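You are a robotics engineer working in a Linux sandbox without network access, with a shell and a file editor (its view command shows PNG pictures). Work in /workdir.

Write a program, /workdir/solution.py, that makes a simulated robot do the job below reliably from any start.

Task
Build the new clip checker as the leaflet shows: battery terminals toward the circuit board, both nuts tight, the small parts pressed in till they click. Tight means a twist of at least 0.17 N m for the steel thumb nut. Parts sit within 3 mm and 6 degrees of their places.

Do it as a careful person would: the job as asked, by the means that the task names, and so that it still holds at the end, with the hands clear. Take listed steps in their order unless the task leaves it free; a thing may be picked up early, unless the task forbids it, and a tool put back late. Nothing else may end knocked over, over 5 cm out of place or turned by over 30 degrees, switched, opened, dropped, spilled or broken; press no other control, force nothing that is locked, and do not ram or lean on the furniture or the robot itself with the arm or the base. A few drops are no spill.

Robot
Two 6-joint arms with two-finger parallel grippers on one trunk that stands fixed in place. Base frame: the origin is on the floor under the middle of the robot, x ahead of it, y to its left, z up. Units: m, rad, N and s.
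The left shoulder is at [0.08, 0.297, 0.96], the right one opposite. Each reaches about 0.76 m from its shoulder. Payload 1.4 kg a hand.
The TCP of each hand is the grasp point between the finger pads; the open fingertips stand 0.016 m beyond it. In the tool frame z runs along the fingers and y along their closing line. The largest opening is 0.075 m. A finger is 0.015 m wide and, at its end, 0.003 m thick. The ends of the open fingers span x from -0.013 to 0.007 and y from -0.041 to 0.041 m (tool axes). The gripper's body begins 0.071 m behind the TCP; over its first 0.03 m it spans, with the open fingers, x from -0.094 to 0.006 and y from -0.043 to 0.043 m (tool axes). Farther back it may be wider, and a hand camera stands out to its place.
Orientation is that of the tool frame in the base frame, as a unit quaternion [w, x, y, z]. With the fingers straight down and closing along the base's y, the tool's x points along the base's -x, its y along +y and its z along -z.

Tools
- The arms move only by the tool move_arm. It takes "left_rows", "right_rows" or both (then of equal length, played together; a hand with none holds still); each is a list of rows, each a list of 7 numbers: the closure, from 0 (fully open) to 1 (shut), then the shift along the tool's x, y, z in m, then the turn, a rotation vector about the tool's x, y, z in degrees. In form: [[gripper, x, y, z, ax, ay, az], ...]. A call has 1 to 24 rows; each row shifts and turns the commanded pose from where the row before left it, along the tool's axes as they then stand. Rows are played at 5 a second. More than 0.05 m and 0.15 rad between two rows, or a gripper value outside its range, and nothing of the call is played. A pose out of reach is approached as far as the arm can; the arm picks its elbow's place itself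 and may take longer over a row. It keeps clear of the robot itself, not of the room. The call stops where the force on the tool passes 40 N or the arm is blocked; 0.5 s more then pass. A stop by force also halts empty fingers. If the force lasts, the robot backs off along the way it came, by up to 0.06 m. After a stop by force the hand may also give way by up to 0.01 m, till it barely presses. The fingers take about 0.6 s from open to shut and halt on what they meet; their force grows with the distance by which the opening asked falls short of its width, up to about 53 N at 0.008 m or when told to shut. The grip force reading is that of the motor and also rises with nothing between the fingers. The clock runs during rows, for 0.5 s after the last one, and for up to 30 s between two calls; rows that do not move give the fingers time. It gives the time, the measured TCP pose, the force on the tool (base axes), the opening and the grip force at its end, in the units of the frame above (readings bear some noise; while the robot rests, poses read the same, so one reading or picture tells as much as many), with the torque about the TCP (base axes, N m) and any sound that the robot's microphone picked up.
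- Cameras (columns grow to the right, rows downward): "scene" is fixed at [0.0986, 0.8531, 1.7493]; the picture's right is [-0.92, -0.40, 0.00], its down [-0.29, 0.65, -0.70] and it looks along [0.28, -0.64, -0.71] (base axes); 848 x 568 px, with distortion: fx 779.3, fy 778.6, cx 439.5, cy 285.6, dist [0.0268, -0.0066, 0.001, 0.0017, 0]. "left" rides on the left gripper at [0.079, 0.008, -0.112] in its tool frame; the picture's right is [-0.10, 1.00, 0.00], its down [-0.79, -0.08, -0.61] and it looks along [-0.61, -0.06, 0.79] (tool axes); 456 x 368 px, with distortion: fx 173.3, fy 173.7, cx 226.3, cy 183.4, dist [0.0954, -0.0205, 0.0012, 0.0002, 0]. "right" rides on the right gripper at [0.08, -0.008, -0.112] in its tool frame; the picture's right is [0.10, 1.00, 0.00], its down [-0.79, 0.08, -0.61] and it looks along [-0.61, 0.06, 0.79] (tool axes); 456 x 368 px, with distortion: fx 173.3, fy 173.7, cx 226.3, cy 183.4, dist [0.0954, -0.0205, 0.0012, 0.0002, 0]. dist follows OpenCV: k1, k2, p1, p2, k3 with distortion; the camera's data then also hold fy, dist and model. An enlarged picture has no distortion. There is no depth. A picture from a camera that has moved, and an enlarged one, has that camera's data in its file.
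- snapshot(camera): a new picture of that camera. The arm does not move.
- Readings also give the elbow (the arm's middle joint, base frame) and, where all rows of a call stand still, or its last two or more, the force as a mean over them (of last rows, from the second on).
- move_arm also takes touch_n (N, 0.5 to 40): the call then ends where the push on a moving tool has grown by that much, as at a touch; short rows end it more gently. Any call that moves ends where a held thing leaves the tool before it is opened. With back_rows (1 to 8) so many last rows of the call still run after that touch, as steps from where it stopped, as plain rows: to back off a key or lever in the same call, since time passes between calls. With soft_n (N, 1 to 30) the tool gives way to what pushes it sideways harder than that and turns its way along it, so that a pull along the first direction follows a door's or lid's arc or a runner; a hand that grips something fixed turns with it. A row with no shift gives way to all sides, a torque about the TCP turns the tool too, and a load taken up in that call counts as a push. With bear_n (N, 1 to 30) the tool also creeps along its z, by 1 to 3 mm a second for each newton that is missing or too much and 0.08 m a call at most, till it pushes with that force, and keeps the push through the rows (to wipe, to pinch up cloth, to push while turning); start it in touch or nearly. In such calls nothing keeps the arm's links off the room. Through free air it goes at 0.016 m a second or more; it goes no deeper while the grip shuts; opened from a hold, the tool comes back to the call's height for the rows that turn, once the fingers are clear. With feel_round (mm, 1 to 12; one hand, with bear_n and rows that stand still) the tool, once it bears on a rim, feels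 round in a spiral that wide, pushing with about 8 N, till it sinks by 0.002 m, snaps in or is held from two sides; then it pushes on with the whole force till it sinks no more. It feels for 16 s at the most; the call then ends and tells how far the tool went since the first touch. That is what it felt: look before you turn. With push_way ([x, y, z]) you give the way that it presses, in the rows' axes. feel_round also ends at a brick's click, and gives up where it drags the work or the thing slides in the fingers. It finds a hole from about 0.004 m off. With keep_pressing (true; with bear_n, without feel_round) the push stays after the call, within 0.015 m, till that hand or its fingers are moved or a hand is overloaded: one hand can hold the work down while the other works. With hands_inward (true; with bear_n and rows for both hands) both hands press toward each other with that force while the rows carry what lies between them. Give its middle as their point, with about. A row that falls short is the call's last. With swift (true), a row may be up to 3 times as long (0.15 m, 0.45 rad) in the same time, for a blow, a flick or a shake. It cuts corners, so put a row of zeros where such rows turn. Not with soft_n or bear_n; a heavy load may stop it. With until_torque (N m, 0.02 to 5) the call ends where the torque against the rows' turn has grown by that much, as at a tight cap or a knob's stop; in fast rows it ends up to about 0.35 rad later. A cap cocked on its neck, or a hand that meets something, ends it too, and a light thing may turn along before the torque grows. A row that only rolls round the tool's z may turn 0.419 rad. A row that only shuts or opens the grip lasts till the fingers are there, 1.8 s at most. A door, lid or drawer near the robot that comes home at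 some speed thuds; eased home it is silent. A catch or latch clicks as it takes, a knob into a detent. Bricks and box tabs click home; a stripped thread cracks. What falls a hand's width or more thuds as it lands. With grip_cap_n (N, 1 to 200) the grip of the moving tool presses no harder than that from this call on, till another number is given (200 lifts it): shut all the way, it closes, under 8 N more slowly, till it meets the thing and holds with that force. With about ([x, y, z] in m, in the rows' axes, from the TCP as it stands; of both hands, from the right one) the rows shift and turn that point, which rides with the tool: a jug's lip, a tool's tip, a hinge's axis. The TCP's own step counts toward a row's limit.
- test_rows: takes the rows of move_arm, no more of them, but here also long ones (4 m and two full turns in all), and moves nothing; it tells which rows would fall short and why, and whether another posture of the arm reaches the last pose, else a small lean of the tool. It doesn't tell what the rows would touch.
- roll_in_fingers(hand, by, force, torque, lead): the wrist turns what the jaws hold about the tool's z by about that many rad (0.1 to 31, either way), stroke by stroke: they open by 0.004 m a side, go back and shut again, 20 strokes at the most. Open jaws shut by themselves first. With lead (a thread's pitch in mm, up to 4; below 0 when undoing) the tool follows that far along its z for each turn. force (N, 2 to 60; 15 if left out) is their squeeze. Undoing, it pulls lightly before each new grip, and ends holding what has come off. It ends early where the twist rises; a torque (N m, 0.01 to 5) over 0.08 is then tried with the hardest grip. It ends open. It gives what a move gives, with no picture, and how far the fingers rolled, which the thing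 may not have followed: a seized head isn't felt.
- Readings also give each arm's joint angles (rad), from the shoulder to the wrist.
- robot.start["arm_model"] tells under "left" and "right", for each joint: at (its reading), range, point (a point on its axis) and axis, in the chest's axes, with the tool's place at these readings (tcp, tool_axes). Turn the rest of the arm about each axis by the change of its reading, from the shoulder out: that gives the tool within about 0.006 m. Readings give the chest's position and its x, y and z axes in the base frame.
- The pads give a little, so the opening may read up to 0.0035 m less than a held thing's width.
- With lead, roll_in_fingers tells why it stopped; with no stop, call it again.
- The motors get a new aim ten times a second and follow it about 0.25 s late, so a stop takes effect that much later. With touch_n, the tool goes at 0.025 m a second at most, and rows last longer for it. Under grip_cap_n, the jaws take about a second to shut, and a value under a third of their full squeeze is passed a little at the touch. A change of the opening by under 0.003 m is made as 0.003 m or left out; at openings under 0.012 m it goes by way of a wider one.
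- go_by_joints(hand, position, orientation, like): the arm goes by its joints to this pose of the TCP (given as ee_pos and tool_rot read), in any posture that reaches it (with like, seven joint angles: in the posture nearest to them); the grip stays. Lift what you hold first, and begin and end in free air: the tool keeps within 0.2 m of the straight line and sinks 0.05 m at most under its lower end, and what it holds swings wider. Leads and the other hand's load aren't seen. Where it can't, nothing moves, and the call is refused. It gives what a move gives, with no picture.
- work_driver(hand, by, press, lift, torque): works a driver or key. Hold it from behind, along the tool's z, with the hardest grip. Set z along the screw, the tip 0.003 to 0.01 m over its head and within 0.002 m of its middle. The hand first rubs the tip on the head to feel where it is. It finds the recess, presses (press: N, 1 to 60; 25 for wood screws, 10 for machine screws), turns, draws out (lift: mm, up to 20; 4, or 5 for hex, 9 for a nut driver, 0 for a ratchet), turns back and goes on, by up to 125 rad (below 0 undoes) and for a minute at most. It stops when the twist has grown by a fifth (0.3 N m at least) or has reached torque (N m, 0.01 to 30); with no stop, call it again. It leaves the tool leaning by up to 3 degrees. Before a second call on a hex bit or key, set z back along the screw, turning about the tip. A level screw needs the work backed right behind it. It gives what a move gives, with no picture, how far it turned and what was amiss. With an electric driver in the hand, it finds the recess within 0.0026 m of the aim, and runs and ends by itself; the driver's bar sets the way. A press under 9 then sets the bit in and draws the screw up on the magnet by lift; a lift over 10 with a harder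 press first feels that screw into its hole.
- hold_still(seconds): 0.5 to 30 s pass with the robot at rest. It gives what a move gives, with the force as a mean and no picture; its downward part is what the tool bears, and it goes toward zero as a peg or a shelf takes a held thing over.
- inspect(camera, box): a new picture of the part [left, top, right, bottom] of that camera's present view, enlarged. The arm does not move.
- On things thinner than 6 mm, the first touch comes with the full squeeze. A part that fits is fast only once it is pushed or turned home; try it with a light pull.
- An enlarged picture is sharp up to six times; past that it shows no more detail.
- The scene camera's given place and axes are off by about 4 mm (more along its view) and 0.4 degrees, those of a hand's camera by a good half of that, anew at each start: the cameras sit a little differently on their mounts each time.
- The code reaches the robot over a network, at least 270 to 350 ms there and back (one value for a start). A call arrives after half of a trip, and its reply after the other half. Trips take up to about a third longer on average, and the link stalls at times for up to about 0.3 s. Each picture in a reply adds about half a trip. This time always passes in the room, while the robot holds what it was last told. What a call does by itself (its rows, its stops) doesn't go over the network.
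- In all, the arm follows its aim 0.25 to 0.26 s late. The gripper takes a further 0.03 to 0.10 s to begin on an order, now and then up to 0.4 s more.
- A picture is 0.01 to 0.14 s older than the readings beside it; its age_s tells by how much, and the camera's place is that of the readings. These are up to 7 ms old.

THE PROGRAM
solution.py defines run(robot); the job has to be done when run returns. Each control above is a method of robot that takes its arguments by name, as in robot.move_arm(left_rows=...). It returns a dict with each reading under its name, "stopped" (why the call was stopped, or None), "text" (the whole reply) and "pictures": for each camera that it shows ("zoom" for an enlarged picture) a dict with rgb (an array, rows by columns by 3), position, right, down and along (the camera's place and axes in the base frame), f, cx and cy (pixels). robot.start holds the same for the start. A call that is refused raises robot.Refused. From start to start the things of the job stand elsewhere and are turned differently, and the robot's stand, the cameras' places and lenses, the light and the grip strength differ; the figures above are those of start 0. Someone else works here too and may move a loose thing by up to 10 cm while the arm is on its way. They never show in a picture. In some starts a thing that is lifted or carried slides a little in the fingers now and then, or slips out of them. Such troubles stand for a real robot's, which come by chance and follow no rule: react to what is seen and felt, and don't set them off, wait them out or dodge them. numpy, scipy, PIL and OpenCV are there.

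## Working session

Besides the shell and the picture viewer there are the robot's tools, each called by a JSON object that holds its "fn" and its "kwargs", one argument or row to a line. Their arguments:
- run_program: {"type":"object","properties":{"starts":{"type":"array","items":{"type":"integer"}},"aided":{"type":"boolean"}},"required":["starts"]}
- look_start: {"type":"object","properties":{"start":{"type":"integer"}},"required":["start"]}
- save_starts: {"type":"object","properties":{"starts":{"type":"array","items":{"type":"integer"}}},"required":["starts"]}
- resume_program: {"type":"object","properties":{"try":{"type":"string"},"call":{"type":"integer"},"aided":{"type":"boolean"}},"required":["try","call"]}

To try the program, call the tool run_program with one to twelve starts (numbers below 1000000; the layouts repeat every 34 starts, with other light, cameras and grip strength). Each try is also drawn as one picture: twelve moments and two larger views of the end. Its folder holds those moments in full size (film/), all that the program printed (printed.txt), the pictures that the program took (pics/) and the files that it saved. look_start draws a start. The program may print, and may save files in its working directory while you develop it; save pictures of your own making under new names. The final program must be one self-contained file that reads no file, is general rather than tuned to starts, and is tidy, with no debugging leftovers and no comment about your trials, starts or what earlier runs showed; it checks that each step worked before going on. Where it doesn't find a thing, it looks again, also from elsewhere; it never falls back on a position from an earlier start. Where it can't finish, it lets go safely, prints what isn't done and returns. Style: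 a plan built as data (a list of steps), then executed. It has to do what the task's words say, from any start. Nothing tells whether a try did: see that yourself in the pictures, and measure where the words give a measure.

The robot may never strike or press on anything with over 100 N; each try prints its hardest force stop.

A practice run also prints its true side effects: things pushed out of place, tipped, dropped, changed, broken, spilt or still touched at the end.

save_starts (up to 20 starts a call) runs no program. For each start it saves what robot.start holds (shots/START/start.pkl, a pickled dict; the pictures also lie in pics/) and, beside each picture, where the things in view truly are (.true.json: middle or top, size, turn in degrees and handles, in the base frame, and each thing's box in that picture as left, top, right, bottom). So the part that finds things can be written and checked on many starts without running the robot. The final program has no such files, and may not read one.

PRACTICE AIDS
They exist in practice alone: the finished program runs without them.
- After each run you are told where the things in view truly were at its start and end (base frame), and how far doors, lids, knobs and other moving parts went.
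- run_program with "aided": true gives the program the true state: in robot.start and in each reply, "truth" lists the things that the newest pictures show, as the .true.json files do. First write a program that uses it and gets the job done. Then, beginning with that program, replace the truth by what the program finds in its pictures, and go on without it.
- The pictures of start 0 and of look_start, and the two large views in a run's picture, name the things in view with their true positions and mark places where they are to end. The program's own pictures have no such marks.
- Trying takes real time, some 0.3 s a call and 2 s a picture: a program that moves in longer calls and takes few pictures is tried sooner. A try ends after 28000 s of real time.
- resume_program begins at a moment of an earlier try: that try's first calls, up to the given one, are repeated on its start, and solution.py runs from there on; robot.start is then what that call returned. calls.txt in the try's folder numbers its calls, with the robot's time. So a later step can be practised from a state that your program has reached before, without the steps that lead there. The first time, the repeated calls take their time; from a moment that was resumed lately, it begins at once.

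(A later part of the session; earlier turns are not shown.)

```bash
cd /workdir; ls dev dev/src; wc -l dev/src/*
```

```text
dev:
__pycache__
build.py
cs.py
devtools.py
dv.py
exp.py
kin.py
leaflet.png
m1.py
mock.py
models.py
mosaic.py
p_a.png
p_b.png
p_c.png
p_d.png
rect.py
sheet.py
sheet0.png
sheet1.png
sheet2.png
sheet3.png
sheet4.png
sol.py
src
sv.py
t1.py
t10.py
t11.py
t12.py
t13.py
t14.py
t15.py
t16.py
t17.py
t18.py
t19.py
t2.py
t20.py
t21.py
t22.py
t23.py
t24.py
t25.py
t26.py
t27.py
t28.py
t29.py
t3.py
t4.py
t5.py
t6.py
t7.py
t8.py
t9.py
tr.py
v.png
vis.py
x_survey.py
x_swing.py

dev/src:
a_geometry.py
b_shapes.py
c_pictures.py
d_arm.py
e_bench.py
f_moving.py
g_finding.py
   84 dev/src/a_geometry.py
  127 dev/src/b_shapes.py
  224 dev/src/c_pictures.py
  242 dev/src/d_arm.py
  182 dev/src/e_bench.py
   96 dev/src/f_moving.py
  211 dev/src/g_finding.py
 1166 total
```

```bash
cd /workdir/dev; cat src/a_geometry.py src/b_shapes.py
```

```text
"""Builds the clip checker with a two-armed robot.

The hand cameras are calibrated on the case, the loose parts are found by fitting their shapes to picture edges,
and the steps of PLAN are carried out one by one: look, plan a grip, move the part, and look again.
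"""
import itertools
from contextlib import suppress
from dataclasses import dataclass, field
from functools import cached_property, lru_cache

import cv2
import numpy as np
from scipy.optimize import least_squares
from scipy.spatial.transform import Rotation

MM = 1e-3
DEG = np.pi / 180
UP = np.array([0.0, 0.0, 1.0])
inv, norm = np.linalg.inv, np.linalg.norm


class Trouble(Exception):
    """Something did not go as planned; the step looks again and goes on from what it sees."""


# ---------------------------------------------------------------- Poses

def rot(axis, angle):
    angle = np.asarray(angle, float)
    j, k = (axis + 1) % 3, (axis + 2) % 3
    R = np.zeros(angle.shape + (3, 3))
    R[..., axis, axis] = 1
    R[..., j, j] = R[..., k, k] = np.cos(angle)
    R[..., k, j], R[..., j, k] = np.sin(angle), -np.sin(angle)
    return R


def pose(R=np.eye(3), p=(0, 0, 0)):
    R, p = np.asarray(R, float), np.asarray(p, float)
    T = np.zeros(np.broadcast_shapes(R.shape[:-2], p.shape[:-1]) + (4, 4))
    T[..., :3, :3], T[..., :3, 3], T[..., 3, 3] = R, p, 1
    return T


def shift(x=0.0, y=0.0, z=0.0):
    return pose(p=np.stack(np.broadcast_arrays(x, y, z), -1))


def move(T, points):
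    return points @ np.swapaxes(T[..., :3, :3], -1, -2) + (T[:3, 3] if T.ndim == 2 else T[..., None, :3, 3])


def unit(v):
    return v / np.maximum(norm(v, axis=-1, keepdims=True), 1e-12)


def turn_of(R):
    return Rotation.from_matrix(R[..., :3, :3]).as_rotvec()


def nudge(T, x):
    """Shifts a pose by x[:3] and turns it about its own origin by x[3:], both in the outer axes."""
    return pose(Rotation.from_rotvec(x[..., 3:]).as_matrix() @ T[..., :3, :3], T[..., :3, 3] + x[..., :3])


def offset(A, B):
    """The nudge that leads from pose A to pose B."""
    turn = turn_of(B[..., :3, :3] @ np.swapaxes(A[..., :3, :3], -1, -2))
    return np.concatenate([B[..., :3, 3] - A[..., :3, 3], turn], -1)


def swing(a, b):
    """The smallest turn that takes the direction a into b, as a rotation vector."""
    axis = np.cross(a, b)
    return unit(axis) * np.arctan2(norm(axis), a @ b)


def grid(*axes):
    return np.stack(np.meshgrid(*axes, indexing='ij'), -1).reshape(-1, len(axes))


def deviation(shifts, turns):
    """A pose's uncertainty from millimetres and degrees, each one number or three."""
    return np.r_[np.ones(3) * shifts * MM, np.ones(3) * turns * DEG]
# ---------------------------------------------------------------- Shapes (all sizes in mm)

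def turned(profile, x=0, y=0, z=0, sides=24):
    """Rings of a round body from (radius, height) pairs, listed from below outward and up."""
    a = np.arange(sides) * 2 * np.pi / sides
    return MM * np.array([np.c_[x + r * np.cos(a), y + r * np.sin(a), z + h + 0 * a] for r, h in profile])


def boxed(length, width, profile, x=0, y=0, z=0):
    """Rings of a box from (inset, height) pairs; an inset of None closes the face."""
    corners = np.array([[1, 1], [-1, 1], [-1, -1], [1, -1]])
    halves = [(0, 0) if inset is None else (length / 2 - inset, width / 2 - inset) for inset, _ in profile]
    return MM * np.array([np.c_[corners * half + (x, y), [z + h] * 4] for half, (_, h) in zip(halves, profile)])


def round_socket(outer, inner, floor, top, x, y):
    return turned([(outer, floor), (outer, top), (inner + 0.9, top), (inner, top - 1), (inner, floor)], x, y)


def box_socket(length, width, wall, floor, top, x, y, chamfer=0.9):
    profile = [(0, floor), (0, top), (wall - chamfer, top), (wall, top - 1.1 * chamfer), (wall, floor)]
    return boxed(length, width, profile, x, y)


def block(length, width, height, foot, top=0.0, x=0):
    """A box about its middle, with chamfers at its foot and its top."""
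    profile = [(None, 0), (foot, 0), (0, foot), (0, height - top)] + [(top, height)] * (top > 0) + [(None, height)]
    return boxed(length, width, profile, x, z=-height / 2)


class Shape:
    """A body made of lofted rings, as faces that hide things and edges that can be seen."""

    def __init__(self, *lofts):
        quads, normals, edges = [], [], []
        for rings in lofts:
            after = np.roll(rings, -1, 1)
            quad = np.stack([rings[:-1], after[:-1], after[1:], rings[1:]], 2)
            n = unit(np.cross(quad[:, :, 2] - quad[:, :, 0], quad[:, :, 3] - quad[:, :, 1]))
            border = np.zeros(rings.shape[:2] + (1,))
            border[[0, -1]] = 1
            edges.append(np.concatenate([rings, after, np.r_[n[:1], n], np.r_[n, n[-1:]], border], 2))
            edges.append(np.concatenate([rings[:-1], rings[1:], n, np.roll(n, 1, 1), 0 * border[1:]], 2))
            quads.append(quad.reshape(-1, 4, 3))
            normals.append(n.reshape(-1, 3))
        self.quads, self.normals = np.concatenate(quads), np.concatenate(normals)
        e = np.concatenate([edge.reshape(-1, 13) for edge in edges])
        bend = np.where(e[:, 12] > 0, 0, np.sum(e[:, 6:9] * e[:, 9:12], 1))
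        keep = (norm(e[:, 3:6] - e[:, :3], axis=1) > 1e-5) & (bend < 0.9999)
        self.ends, self.sides = e[keep, :6].reshape(-1, 2, 3), e[keep, 6:12].reshape(-1, 2, 3)
        self.sharp = bend[keep] < 0.8
        self.points = np.unique(self.quads.reshape(-1, 3).round(6), axis=0)
        self.low, self.high = self.points.min(0), self.points.max(0)
        self.radius = float(norm(self.points, axis=1).max())

    @cached_property
    def bulk(self):
        """Points that stand for the whole body in tests for room."""
        x, y = (np.linspace(a, b, int((b - a) / (9 * MM)) + 2) for a, b in zip(self.low[:2], self.high[:2]))
        return grid(x, y, [self.low[2], self.high[2]])

    def front_faces(self, T):
        """The faces that look toward a camera at the origin, in its axes."""
        quads, normals = move(T, self.quads), self.normals @ T[:3, :3].T
        keep = (np.sum(normals * quads[:, 0], 1) < 0) & (quads[:, :, 2].min(1) > 4 * MM)
        return quads[keep], normals[keep]


STUD = [(6, 3), (6, 37), (3, 37), (3, 52), (2, 53), (0, 53)]
PEG = [(5.5, 3), (5.5, 9), (3, 9), (3, 15), (1.6, 18), (0, 18)]
STANDOFF = [(5.5, 3), (5.5, 9), (0, 9)]
CASE = Shape(boxed(160, 120, [(0, 0), (0, 37), (3, 37), (3, 3), (None, 3)]),
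             box_socket(55.5, 35.8, 2.05, 3, 6, -35, 26, 1.35), box_socket(54, 31.7, 2.05, 3, 6, -35, -26, 1.35),
             turned(PEG, 15, 36), turned(PEG, 43, -36), turned(STANDOFF, 51, 36), turned(STANDOFF, 11, -36),
             turned(STUD, -70, 12), turned(STUD, 70, 12))
BOARD = Shape(boxed(56, 88, [(None, 0), (0, 0), (0, 1.6), (None, 1.6)]),
              turned([(3.4, 1.6), (3.4, 0)], -16, 36), turned([(3.4, 1.6), (3.4, 0)], 12, -36),
              boxed(14.8, 21.8, [(0, 1.6), (0, 18.2), (None, 18.2)], -13.6, 0),
              box_socket(19.8, 23.8, 1.95, 1.6, 6.6, 14, 21), round_socket(11.5, 8.45, 1.6, 6.6, 14, -14.1))
PANEL = Shape(boxed(160, 120, [(None, 0), (0, 0), (0, 3), (None, 3)]),
              *[turned([(3.55, 3), (3.55, 0)], x, 12) for x in (-70, 70)],
              box_socket(37.8, 35.7, 3.45, 3, 14, -25, 18), box_socket(28.75, 21.65, 2.9, 3, 8, -35, -37),
              *[round_socket(10.4, 7.45, 3, 8, 22, y) for y in (40, 12, -16)], round_socket(12.45, 9.45, 3, 8, 19, -43))
BATTERY = Shape(block(46, 26, 17, 0.85, 0.85, x=-1.5),
                *[turned([(3.1, 21.5), (3.1, 24.5), (0, 24.5)], y, sides=16)[..., [2, 0, 1]] for y in (-6.3, 6.3)])
BALLAST = Shape(block(50, 30, 16, 0.8, 0.8))
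RELAY = Shape(block(15, 19, 18, 1))
NEST = Shape(np.r_[block(30, 28, 22.6, 0.8)[:-1], boxed(11.7, 9, [(0, 11.3), (0, -1.2), (None, -1.2)])])
ROCKER_TOP = [boxed(9, 10.8, [(0, 6), (0, 6.9), (None, 6.9)], x) for x in (-4.5, 4.5)]
for half in ROCKER_TOP:
    half[1:, :, 2] += abs(half[1:, :, 0]) * 0.21
ROCKER = Shape(block(22, 15, 15, 1) - 1.5 * MM * UP, *ROCKER_TOP)
BUZZER = Shape(turned([(0, 0), (7.1, 0), (8, 1), (8, 16), (1.6, 16), (1.6, 16.2), (0, 16.2)], z=-8))
KEY = Shape(turned([(0, 0), (8, 0), (9, 1), (9, 16), (8, 17), (0, 17)], z=-8.5))
LENS = Shape(turned([(0, 0), (6.1, 0), (7, 0.9), (7, 13.8), (5.8, 16.3), (3.6, 17.4), (0, 18)], z=-9))
NUT = Shape(turned([(3.25, 0.8), (4.1, 0), (7, 0), (7, 4), (11.4, 4), (12.2, 5), (12.2, 13), (11.4, 14), (3.25, 14),
                    (3.25, 0.8)], z=-7))

# A finger's cross-sections in the tool frame: z, back x, front x, inner y and outer y from the pad.
FINGER = np.array([[-62, -94, 8, 3.3, 27.5], [-48, -64, 7.7, 2.6, 21.8], [-33, -46.5, 7.4, 1.9, 15.7],
                   [-11, -28.2, 7, 0.75, 7.4], [16, -5.5, 6.5, 0.15, 3]])
FINGERTIP, WIDEST = 16 * MM, 75 * MM


def fingers(opening):
    lofts = []
    for side in (-1, 1):
        rings = [boxed(front - back, outer - inner, [(0, z)], (front + back) / 2,
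                       side * (opening / MM + inner + outer) / 2)[0] for z, back, front, inner, outer in FINGER]
        lofts.append(np.array(rings + [np.tile(rings[-1].mean(0), (4, 1))]))
    return Shape(*lofts)


@lru_cache(None)
def hand_points(opening):
    """Points on the fingers' ends, and on the rest of the hand with its camera, for an opening in whole mm."""
    def section(z, count):
        back, front, inner, outer = (np.interp(z, FINGER[:, 0], column) for column in FINGER.T[1:])
        y = opening / 2 + np.array([inner, outer])
        return grid(np.linspace(back, front, count), np.r_[y, -y], [z])

    ends = [section(z, 5 + (16 - z) // 4) for z in (16, 13, 10, 6, 2, -3, -8, -14)]
    rest = [section(z, 9) for z in (-22, -30, -38, -46, -54, -62)]
    rest.append(grid(np.linspace(-94, 6, 10), np.linspace(-1, 1, 9) * max(43, opening / 2 + 28), [-66, -90]))
    rest.append(grid([68, 84, 100], [-22, -8, 8, 22], [-98, -130]))
    rest.append(grid([-90, -74, -44, -14, 14, 40], [-28, 0, 28], [-112]))
    return np.concatenate(ends) * MM, np.concatenate(rest) * MM
```

```bash
cd /workdir/dev; cat src/c_pictures.py
```

```text
# ---------------------------------------------------------------- Fitting shapes to pictures

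def covered(points, faces):
    """Which points (camera axes) lie behind one of the faces."""
    quads, normals = (np.concatenate(part) for part in zip(*faces))
    ray, flat = points[:, :2] / points[:, 2:], quads[..., :2] / quads[..., 2:]
    low, high = flat.min(1), flat.max(1)
    i, j = np.nonzero((ray[:, :1] > low[:, 0]) & (ray[:, :1] < high[:, 0])
                      & (ray[:, 1:] > low[:, 1]) & (ray[:, 1:] < high[:, 1]))
    side, rel = np.roll(flat, -1, 1)[j] - flat[j], ray[i, None] - flat[j]
    inside = (side[..., 0] * rel[..., 1] - side[..., 1] * rel[..., 0] <= 1e-14).all(1)
    behind = np.sum(normals[j] * (points[i] - quads[j, 0]), 1) < -0.1 * MM
    return np.bincount(i[inside & behind], minlength=len(points)) > 0


class Picture:
    """An undistorted picture with its camera's pose and its colour gradients."""

    def __init__(self, rgb, f, centre, camera, white):
        self.rgb, self.f, self.centre, self.white = rgb, f, np.array(centre, float), white
        self.size = np.array(rgb.shape[1::-1])
        tone = cv2.GaussianBlur(np.log(rgb.astype(np.float32) + 25), (0, 0), 0.9)
        self.gx, self.gy = (cv2.Sobel(tone, cv2.CV_32F, d, 1 - d, scale=1 / 8) for d in (1, 0))
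        self.products = [(a * b).sum(2) for a, b in ((self.gx, self.gx), (self.gy, self.gy), (self.gx, self.gy))]
        self.noise = max(float(np.median(np.sqrt(self.products[0] + self.products[1])[::4, ::4])), 0.003)
        self.maps = {}
        self.stand(camera)

    def stand(self, camera):
        self.camera, self.view, self.screens = camera, inv(camera), []

    def hide_behind(self, things):
        """Edges behind these shapes, each with its pose, are not looked for."""
        self.screens = [shape.front_faces(self.view @ T) for shape, T in things]

    def pixels(self, local):
        return local[..., :2] / local[..., 2:] * self.f + self.centre

    def project(self, points):
        return self.pixels(move(self.view, points))

    def scale(self, point):
        """Pixels per metre at a point."""
        return self.f / max(move(self.view, point)[2], 0.05)

    def on_level(self, pixel, z):
        ray = self.camera[:3, :3] @ np.r_[(pixel - self.centre) / self.f, 1]
        return self.camera[:3, 3] + ray * (z - self.camera[2, 3]) / ray[2]

    def shows(self, point, border):
        """Whether a point is in plain view, with a border (m) round it."""
        local, rim = move(self.view, point), border * self.scale(point)
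        px = self.pixels(local)
        return (local[2] > 0 and (px > rim).all() and (px < self.size - rim).all()
                and not (self.screens and covered(local[None], self.screens)[0]))

    def colour(self, points, percentile=50):
        """The colour within the outline of these points."""
        mask = np.zeros(self.rgb.shape[:2], np.uint8)
        cv2.fillConvexPoly(mask, cv2.convexHull(self.project(points).astype(np.int32)), 1)
        return np.percentile(self.rgb[mask > 0], percentile, axis=0) if mask.any() else self.white

    def tint(self, points):
        """How much redder and bluer than white the picture is there."""
        level = np.log((self.colour(points) + 10) / (self.white + 10))
        return level[::2] - level[1]

    @cached_property
    def spots(self):
        """Points over the bench where edges of several directions come together: things may lie there."""
        scale = self.scale(self.on_level(self.size / 2, MAT))
        xx, yy, xy = self.products
        weight = (xx + yy) / (xx + yy + (3 * self.noise) ** 2) ** 2
        xx, yy, xy = (cv2.GaussianBlur(layer * weight, (0, 0), 5.5 * MM * scale) for layer in self.products)
        corner = ((xx + yy) / 2 - np.hypot((xx - yy) / 2, xy)) * scale
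        rows, cols = np.nonzero((corner == cv2.dilate(corner, np.ones((13, 13)))) & (corner > 120))
        return [self.on_level(np.array(px), MAT + 5 * MM) for px in zip(cols, rows)]

    def outline(self, shape, T, spacing):
        """Points along the visible edges of a shape: in its own frame, as pixels, and their normals."""
        M = self.view @ T
        ends = move(M, shape.ends)
        front = np.einsum('eki,ei->ek', shape.sides @ M[:3, :3].T, ends[:, 0] + ends[:, 1]) < 0
        use = np.nonzero(np.where(shape.sharp, front[:, 0] | front[:, 1], front[:, 0] != front[:, 1])
                         & (ends[:, :, 2].min(1) > 0.01))[0]
        flat = self.pixels(ends[use])
        along = flat[:, 1] - flat[:, 0]
        stops = np.r_[0, np.cumsum(np.minimum(norm(along, axis=1), 2000))]
        at = np.arange(spacing / 2, stops[-1], spacing)
        k = np.searchsorted(stops, at) - 1
        t = ((at - stops[k]) / (stops[k + 1] - stops[k]))[:, None]
        own = shape.ends[use[k], 0] * (1 - t) + shape.ends[use[k], 1] * t
        local = move(M, own)
        px = self.pixels(local)
        keep = np.nonzero(((px > 3) & (px < self.size - 4)).all(1))[0]
        keep = keep[~covered(local[keep], [shape.front_faces(M)] + self.screens)]
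        return own[keep], px[keep], unit(along[k[keep]])[:, ::-1] * (1, -1)

    def strength(self, across, lengthwise):
        g = np.maximum(across - 0.7 * lengthwise, 0) ** 2
        return g / (g + (2.5 * self.noise) ** 2)

    def edges_near(self, px, normal, reach):
        """Offsets and strengths of the picture's edges along each normal."""
        steps = np.arange(-reach - 1, reach + 2)
        tangent = normal[:, ::-1] * (1, -1)
        gx = gy = 0
        for aside in (-1.5, 0, 1.5):
            at = (px[:, None] + steps[:, None] * normal[:, None] + aside * tangent[:, None]).astype(np.float32)
            gx, gy = (g + cv2.remap(src, at, None, cv2.INTER_LINEAR) / 3 for g, src in ((gx, self.gx), (gy, self.gy)))
        nx, ny = normal.T[:, :, None, None].astype(np.float32)
        across, lengthwise = norm(gx * nx + gy * ny, axis=2), norm(gx * ny - gy * nx, axis=2)
        a, b, c = across[:, :-2], across[:, 1:-1], across[:, 2:]
        value = self.strength(b, lengthwise[:, 1:-1]) * ((b >= a) & (b > c)) * (0.6 + 0.4 * b / (b + 15 * self.noise))
        place = steps[1:-1] + np.clip((c - a) / np.maximum(4 * b - 2 * a - 2 * c, 1e-9), -0.5, 0.5)
        best = np.argsort(-value, 1)[:, :min(5, reach + 1)]
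        return np.take_along_axis(place, best, 1), np.take_along_axis(value, best, 1)

    @cached_property
    def directed_edges(self):
        """Edge strength in each of eight directions."""
        xx, yy, xy = self.products
        angle = np.arange(8, dtype=np.float32)[:, None, None] * np.pi / 8
        c, s = np.cos(angle), np.sin(angle)
        across = np.maximum(xx * c * c + 2 * xy * c * s + yy * s * s, 0)
        value = self.strength(np.sqrt(across), 2.2 * np.sqrt(np.maximum(xx + yy - across, 0)))
        return [cv2.blur(layer, (3, 3)) for layer in value]

    def slide(self, shape, T, reach, cell):
        """Slides a shape's outline by up to reach (m), in cells of so many pixels: the best worth and pose."""
        scale = self.scale(T[:3, 3])
        n = int(reach * scale / cell / 2) * 2 + 2
        if (cell, n) not in self.maps:
            maps = [cv2.blur(cv2.dilate(layer, np.ones((cell + 1 | 1,) * 2)), (cell | 1,) * 2)[::cell, ::cell]
                    for layer in self.directed_edges]
            maps = np.pad([m - 0.5 * cv2.blur(m, (15, 15)) - 0.15 for m in maps], ((0, 0), (n, n + 1), (n, n + 1)))
            self.maps = {(cell, n): np.lib.stride_tricks.sliding_window_view(maps, (2 * n + 1,) * 2, (1, 2))}
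        spacing = max(cell * 1.5, shape.radius * scale / 16)
        _, px, normal = self.outline(shape, T, spacing)
        way = np.round(np.arctan2(normal[:, 1], normal[:, 0]) / np.pi * 8).astype(int) % 8
        col, row = np.round(px / cell).astype(int).T
        total = self.maps[cell, n][way, row, col].sum(0) * spacing / scale / MM
        row, col = np.unravel_index(np.argmax(total), total.shape)
        return total[row, col], pose(T[:3, :3], self.on_level(
            self.project(T[:3, 3]) + (np.array([col, row]) - n) * cell, T[2, 3]))


@dataclass
class Fit:
    """A pose, the share of its visible edges that the pictures show, and the length of those edges in mm."""
    pose: np.ndarray
    share: float
    length: float

    @property
    def worth(self):
        return (self.share - 0.2) * self.length


def refine(shape, T, pictures, spread, prior=None, reaches=(8, 4, 3), slack=0.01 * MM, axes=np.eye(3)):
    """Fits a shape's pose to the edges in pictures.

    spread is the prior's deviation along the given axes; slack is how far each camera's aim may be off.
    """
    prior = T if prior is None else prior
    scales = np.array([picture.scale(T[:3, 3]) for picture in pictures])
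    both = np.kron(np.eye(2), axes)
    stiff = np.diag(np.r_[np.zeros(6), np.repeat((slack * scales) ** -2.0, 2)])
    stiff[:6, :6] = both @ np.diag(spread ** -2.0) @ both.T
    slips = np.zeros((len(pictures), 2))

    def matches(reach):
        for k, picture in enumerate(pictures):
            spacing = max(2.5, min(shape.radius * scales[k], 300) / 36)
            own, px, normal = picture.outline(shape, T, spacing)
            if len(own) > 5:
                yield k, spacing, own, px + slips[k], normal, *picture.edges_near(px + slips[k], normal, reach)

    for reach in reaches:
        found = list(matches(reach))
        for sigma, haste in zip(reach * np.array([0.5, 0.38, 0.29, 0.22]), (1.3, 1.3, 1.3, 1)):
            H, b = stiff.copy(), stiff @ np.r_[offset(T, prior), -slips.ravel()]
            for k, _, own, px, normal, places, values in found:
                lever = own @ T[:3, :3].T
                local = move(pictures[k].view, lever + T[:3, 3])
                g = np.c_[normal, -np.sum(normal * local[:, :2] / local[:, 2:], 1)] * pictures[k].f / local[:, 2:]
                g = g @ pictures[k].view[:3, :3]
                J = np.c_[g, np.cross(lever, g), np.zeros((len(g), slips.size))]
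                J[:, 6 + 2 * k:8 + 2 * k] = normal
                miss = places - np.sum((pictures[k].pixels(local) + slips[k] - px) * normal, 1)[:, None]
                like = values * np.exp(-0.5 * (miss / sigma) ** 2)
                weight = like / (like.sum(1, keepdims=True) + 0.12) / (4 * sigma ** 2)
                H += J.T @ (J * weight.sum(1)[:, None])
                b += J.T @ np.sum(weight * miss, 1)
            step = haste * np.linalg.solve(H, b)
            T, slips = nudge(T, step[:6]), slips + step[6:].reshape(-1, 2)
    seen = length = 0.0
    for k, spacing, own, _, _, places, values in matches(3):
        piece = spacing / scales[k] / MM / len(pictures)
        seen += (values * np.exp(-0.5 * (places / 1.1) ** 2)).max(1).sum() * piece
        length += len(own) * piece
    return Fit(T, seen / max(length, 1e-9), length)


def best_of(fits):
    return max(fits, key=lambda fit: fit.worth)


def polish(shape, fit, pictures, spread, jolt, tries, prior=None, **options):
    """Fits again from jolted poses, to get out of a match with the wrong one of two near edges."""
    prior = fit.pose if prior is None else prior
    axes = np.kron(np.eye(2), options.get('axes', np.eye(3)))
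    for x in np.random.default_rng(0).normal(size=(tries, 6)) * jolt:
        fit = best_of([fit, refine(shape, nudge(fit.pose, axes @ x), pictures, spread, prior, **options)])
    return fit


def locate(shape, guesses, pictures, reach, spread, keep, **options):
    """Slides each guessed pose over the first picture and refines the most promising ones: fits, best first."""
    scale = pictures[0].scale(guesses[0][:3, 3])
    cell = int(np.clip(round(scale * (0.7 * MM + shape.radius * 0.025)), 2, 5))
    slid = sorted((pictures[0].slide(shape, T, reach, cell) for T in guesses), key=lambda found: -found[0])
    fits = [refine(shape, T, pictures, spread, reaches=(2 * cell + 3, cell + 2, 3), **options) for _, T in slid[:keep]]
    return sorted(fits, key=lambda fit: -fit.worth)
```

```bash
cd /workdir/dev; cat src/d_arm.py
```

```text
# ---------------------------------------------------------------- The arms

LOW = np.array([-2.583, -1.535, 0.26, -1.535, 0.035, -2.059])
HIGH = np.array([3.019, 2.059, 3.054, 1.535, 3.106, 2.059])
UPPER_ARM, FOREARM, FOREARM_RISE = 0.264, np.hypot(0.245, 0.06), np.arctan2(0.06, 0.245)
WRIST_DROP, WRIST_TO_TCP = 0.074, np.array([0.044, 0.0, 0.1663])
DOWN = np.diag([-1.0, 1.0, -1.0])
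STIFFNESS = np.array([80.0, 80, 80, 10, 10, 10])
DRAG = np.array([3, 6, 5, 4, 5, 4]) * 1e-3
WRIST_MOTORS = np.r_[grid([-35, 0, 45, 88], [-33, 0, 33], [-40, 25]), grid([-38, 38], [-40, 40], [50, 105])] * MM

# Deviations of an arm's faults: joint zeros, sag and play of the joints, its foot's place, and its hand's seat.
FAULTS = np.r_[[0.035] * 6, 1e-5, 0.02, 0.02, 0.12, 0.1, 1e-5, [0.001] * 6, [0.008] * 3, [0.002] * 3, [0.005] * 3]


def links(side, q):
    """The poses of the wrist (before its last two joints) and of the tool; side is 1 for the left arm, else -1."""
    heading = rot(2, -side * q[..., 0])
    upper, fore = q[..., 1], q[..., 1] + q[..., 2] - np.pi / 2 - FOREARM_RISE
    pitch = q[..., 1] + q[..., 2] + q[..., 3] - np.pi
    out = 0.02 + UPPER_ARM * np.sin(upper) + FOREARM * np.cos(fore) - WRIST_DROP * np.sin(pitch)
    rise = UPPER_ARM * np.cos(upper) - FOREARM * np.sin(fore) - WRIST_DROP * np.cos(pitch)
    centre = heading[..., 0] * out[..., None] + UP * rise[..., None] + (0.06, 0.3 * side, 0.96)
    wrist = heading @ rot(1, pitch)
    tool = wrist @ rot(0, side * (q[..., 4] - np.pi / 2)) @ rot(2, side * q[..., 5]) @ DOWN
    return pose(wrist, centre), pose(tool, centre + tool @ WRIST_TO_TCP)


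def forward(side, q):
    return links(side, q)[1]


def inverse(side, T):
    centre = T[..., :3, 3] - T[..., :3, :3] @ WRIST_TO_TCP - (0.06, 0.3 * side, 0.96)
    heading = np.arctan2(centre[..., 1], centre[..., 0])
    M = rot(2, -heading) @ T[..., :3, :3] @ DOWN
    pitch, roll = np.arctan2(M[..., 0, 2], M[..., 2, 2]), np.arctan2(M[..., 1, 0], M[..., 1, 1])
    lean = -np.arcsin(np.clip(M[..., 1, 2], -1, 1))
    out = np.hypot(centre[..., 0], centre[..., 1]) - 0.02 + WRIST_DROP * np.sin(pitch)
    rise = centre[..., 2] + WRIST_DROP * np.cos(pitch)
    bend = np.arccos(np.clip((out ** 2 + rise ** 2 - UPPER_ARM ** 2 - FOREARM ** 2) / (2 * UPPER_ARM * FOREARM), -1, 1))
    shoulder = np.arctan2(out, rise) - np.arctan2(FOREARM * np.sin(bend), UPPER_ARM + FOREARM * np.cos(bend))
    elbow = bend + FOREARM_RISE
    return np.stack([-side * heading, shoulder, elbow, pitch + np.pi - shoulder - elbow, np.pi / 2 + side * lean,
                     side * roll], -1)


def leeway(q):
    """How far the joints are from their nearest limit."""
    return np.minimum(q - LOW, HIGH - q).min(-1)


def point_rates(side, q, point):
    """How fast a point of the tool moves with each joint: one row a joint."""
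    places = forward(side, q[..., None, :] + 1e-5 * np.eye(7, 6, -1)) @ np.r_[point, 1]
    return (places[..., 1:, :3] - places[..., :1, :3]) / 1e-5


def eased(path):
    """A path from its first point on, sped up and slowed down so gently that the soft arm does not swing."""
    weights = np.convolve(np.ones(3) / 3, np.ones(4) / 4)
    padded = np.pad(path, ((4, 6), (0, 0)), 'edge')
    return np.transpose([np.convolve(column, weights, 'valid') for column in padded.T])


def camera_pose(shot):
    axes = Rotation.from_matrix(np.c_[shot['right'], shot['down'], shot['along']]).as_matrix()
    return pose(axes, shot['position'])


class Arm:
    """One arm with its camera. It turns readings into true poses, and true poses into rows."""

    def __init__(self, robot, name):
        self.robot, self.name, self.side = robot, name, 1 if name == 'left' else -1
        self.read(robot.start)
        self.lens = robot.start['pictures'][name]
        self.given_eye = self.eye = inv(forward(self.side, self.joints)) @ camera_pose(self.lens)
        self.faults = np.zeros(len(FAULTS))
        self.ordered, self.in_step = self.joints, False
        self.closure, self.squeeze = 0.0, 200
        self.heard, self.white = '', np.full(3, 128.0)

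    def read(self, reply):
        w, x, y, z = reply[self.name + '_tool_rot']
        tool = pose(Rotation.from_quat([x, y, z, w]).as_matrix(), reply[self.name + '_ee_pos'])
        self.joints, self.opening = inverse(self.side, tool), reply[self.name + '_gripper_width']
        self.force = np.array(reply.get(self.name + '_mean force', reply[self.name + '_force']))
        self.moment = np.array(reply[self.name + '_moment'])

    def bent(self, q, lag, faults):
        """What the true joint angles have beyond the readings q, while the motors pull ahead by lag."""
        levers = point_rates(self.side, q, (-0.044, 0, -0.12))[..., 2]
        return faults[:6] - faults[6:12] * levers + faults[12:18] * np.tanh(lag / 0.002)

    def true_pose(self, q, lag=0.0, faults=None):
        faults = self.faults if faults is None else faults
        chain = forward(self.side, q + self.bent(q, lag, faults))
        return shift(*faults[18:21]) @ chain @ nudge(np.eye(4), faults[21:])

    def joints_for(self, T, rounds=2):
        """The readings at which the tool truly stands at T."""
        q = true = inverse(self.side, shift(*-self.faults[18:21]) @ T @ inv(nudge(np.eye(4), self.faults[21:])))
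        for _ in range(rounds):
            q = true - self.bent(q, 0.0, self.faults)
        return q

    def rough_joints(self, T):
        return inverse(self.side, shift(*-self.faults[18:21]) @ T) - self.faults[:6]

    @property
    def pose(self):
        return self.true_pose(self.joints, self.ordered - self.joints)

    def jump(self, q):
        T = forward(self.side, q)
        x, y, z, w = Rotation.from_matrix(T[:3, :3]).as_quat().tolist()
        reply = self.robot.go_by_joints(hand=self.name, position=T[:3, 3].tolist(), orientation=[w, x, y, z],
                                        like=np.insert(q, 2, 0).tolist())
        self.read(reply)
        self.ordered, self.in_step = (self.joints, False) if reply['stopped'] else (q, True)

    def play(self, path, closure=None, swift=False):
        """Orders the joints along a path, one row or more for each of its points."""
        self.closure = self.closure if closure is None else closure
        limit = 2.9 if swift else 0.95
        points = [self.ordered]
        for q in np.clip(path, LOW - 0.02, HIGH + 0.02):
            for count in itertools.count(1):
                between = np.linspace(points[-1], q, count + 1)
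                tools = forward(self.side, between)
                steps = norm(offset(tools[:-1], tools[1:]).reshape(-1, 2, 3), axis=2)
                if (steps <= limit * np.array([0.05, 0.15])).all():
                    break
            points += list(between[1:])
        tools = forward(self.side, np.array(points))
        steps = inv(tools[:-1]) @ tools[1:]
        rows = np.c_[np.full(len(steps), self.closure), steps[:, :3, 3], turn_of(steps) / DEG]
        for first in range(0, len(rows), 24):
            reply = self.robot.move_arm(**{self.name + '_rows': rows[first:first + 24].tolist()},
                                        grip_cap_n=self.squeeze, swift=swift)
            self.read(reply)
            self.heard += reply['text'].lower()
            self.ordered = points[min(first + 24, len(rows))]
            trace_call(self, reply)  # dev
            if reply['stopped']:
                self.ordered, self.in_step = self.joints, False
                raise Trouble(f'the {self.name} arm was stopped: {reply["stopped"]}')

    def sweep(self, way):
        """Follows a way of joint angles at an even pace, in eased stretches."""
        tools = forward(self.side, way)
        steps = np.c_[norm(offset(tools[:-1], tools[1:]).reshape(-1, 2, 3), axis=2), abs(np.diff(way[:, 1:3], axis=0))]
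        effort = np.r_[0, np.cumsum((steps / (0.045, 0.135, 0.05, 0.07)).max(1))]
        stops = np.linspace(0, effort[-1], int(effort[-1]) + 2)
        path = np.transpose([np.interp(stops, effort, column) for column in way.T])
        for first in range(0, len(path) - 1, 18):
            self.play(eased(np.r_[[self.ordered], path[first + 1:first + 19]]))

    def open_to(self, opening):
        closure = float(np.clip(1 - opening / WIDEST, 0, 1))
        if abs(closure - self.closure) > 0.01:
            self.play([self.ordered] * 2, closure)

    def shut(self, squeeze):
        self.squeeze = squeeze
        self.play([self.ordered] * 5, 1.0)

    def ahead(self, q):
        """The order that brings the joints to q in spite of their friction."""
        way = q - self.joints
        lag = np.sign(way) * np.clip((self.ordered - self.joints) * np.sign(way), DRAG, 5 * DRAG)
        return np.where(abs(way) > 0.0012, q + lag, self.ordered)

    def glide(self, T, pace=8 * MM):
        """Moves the tool to T along a straight line, by so much a row."""
        now = self.pose
        way = offset(now, T)
        count = int(max(norm(way[:3]) / pace, norm(way[3:]) / (8 * pace))) + 1
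        path = self.joints_for(nudge(now, np.linspace(0, 1, count + 1)[:, None] * way))
        path += self.joints - path[0]
        lag = DRAG * np.clip(np.diff(path, axis=0) * count / 0.004, -1, 1)
        self.play(eased(np.r_[[self.ordered], path[1:] + lag]))

    def settle(self, T, within=0.5 * MM, point=(0, 0, 0.01), tries=7):
        """Corrects what friction leaves over, till a point of the tool is where T puts it. Gives the rest."""
        for left in range(tries, -1, -1):
            now = self.pose
            miss = (T - now)[:3] @ np.r_[point, 1]
            if not left or (norm(miss * (1, 1, 0.7)) < within and norm(offset(now, T)[3:]) < 25 * within):
                return norm(miss)
            here, there = self.joints_for(np.array([now, T]))
            self.play([self.ahead(self.joints + there - here)])

    def bear(self, force, point=(0, 0, 0.01), rows=3):
        """Pushes with a point of the tool against what it touches."""
        order = self.joints + point_rates(self.side, self.joints, point) @ force / STIFFNESS
        self.play(np.linspace(self.ordered, order, rows + 1)[1:])

    def picture(self, point, radius):
        """An enlarged picture of what lies within radius of a point."""
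        local = move(inv(self.pose @ self.eye), point)
        ray = local[:2] / local[2]
        spread = 1 + ray @ ray * (self.lens['dist'][0] + ray @ ray * self.lens['dist'][1])
        size = np.array(self.lens['rgb'].shape[1::-1])
        half = size * np.clip(self.lens['f'] * radius * norm(local) / local[2] ** 2 / size[1], 1 / 12, 1 / 2)
        middle = np.clip((self.lens['cx'], self.lens['cy']) + self.lens['f'] * ray * spread, half, size - half)
        box = np.r_[middle - half, middle + half].round().astype(int).tolist()
        for _ in range(4):
            shot = self.robot.inspect(camera=self.name, box=box)['pictures']['zoom']
            if norm((forward(self.side, self.joints) @ self.given_eye)[:3, 3] - shot['position']) < 1.2 * MM:
                break
            trace('  still moving', ((forward(self.side, self.joints) @ self.given_eye)[:3, 3] - shot['position']) * 1e3)  # dev
            self.read(self.robot.hold_still(seconds=0.5))
        picture = Picture(shot['rgb'], shot['f'], (shot['cx'], shot['cy']), self.pose @ self.eye, self.white)
        trace_picture(self, picture)  # dev
        return picture

    def find_fingers(self):
        """Corrects the camera's mount by where it sees the open fingers."""
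        picture = self.picture(self.pose[:3, 3], 0.05)
        shape, spread = fingers(self.opening), deviation(2.5, 0.2)
        fit = polish(shape, refine(shape, self.pose, [picture], spread), [picture], spread, spread / 2, 6, self.pose)
        trace_fit('fingers', shape, fit, [picture])  # dev
        if fit.share > 0.25:
            self.eye = inv(fit.pose) @ picture.camera

    def calibrate(self, sightings, case, anchored):
        """Fits the faults to sightings of the case (joints, lag, its pose in the camera). Gives the case's pose."""
        q, lag, seen = (np.array(column) for column in zip(*sightings))
        loose = deviation((50, 50, 0), (0, 0, 6)) * (not anchored)

        def misses(x):
            faults = x[6:] * FAULTS
            found = self.true_pose(q, lag, faults) @ self.eye @ seen
            miss = offset(found, nudge(case, x[:6] * loose)) / deviation(0.5, 0.15)
            return np.r_[(miss / (1 + (miss / 3) ** 2) ** 0.25).ravel(), x]

        x = least_squares(misses, np.r_[np.zeros(6), self.faults / FAULTS], max_nfev=40).x
        self.faults = x[6:] * FAULTS
        self.residual = misses(x)[:6 * len(q)].reshape(-1, 6) * deviation(0.5, 0.15)  # dev
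        return nudge(case, x[:6] * loose)
```

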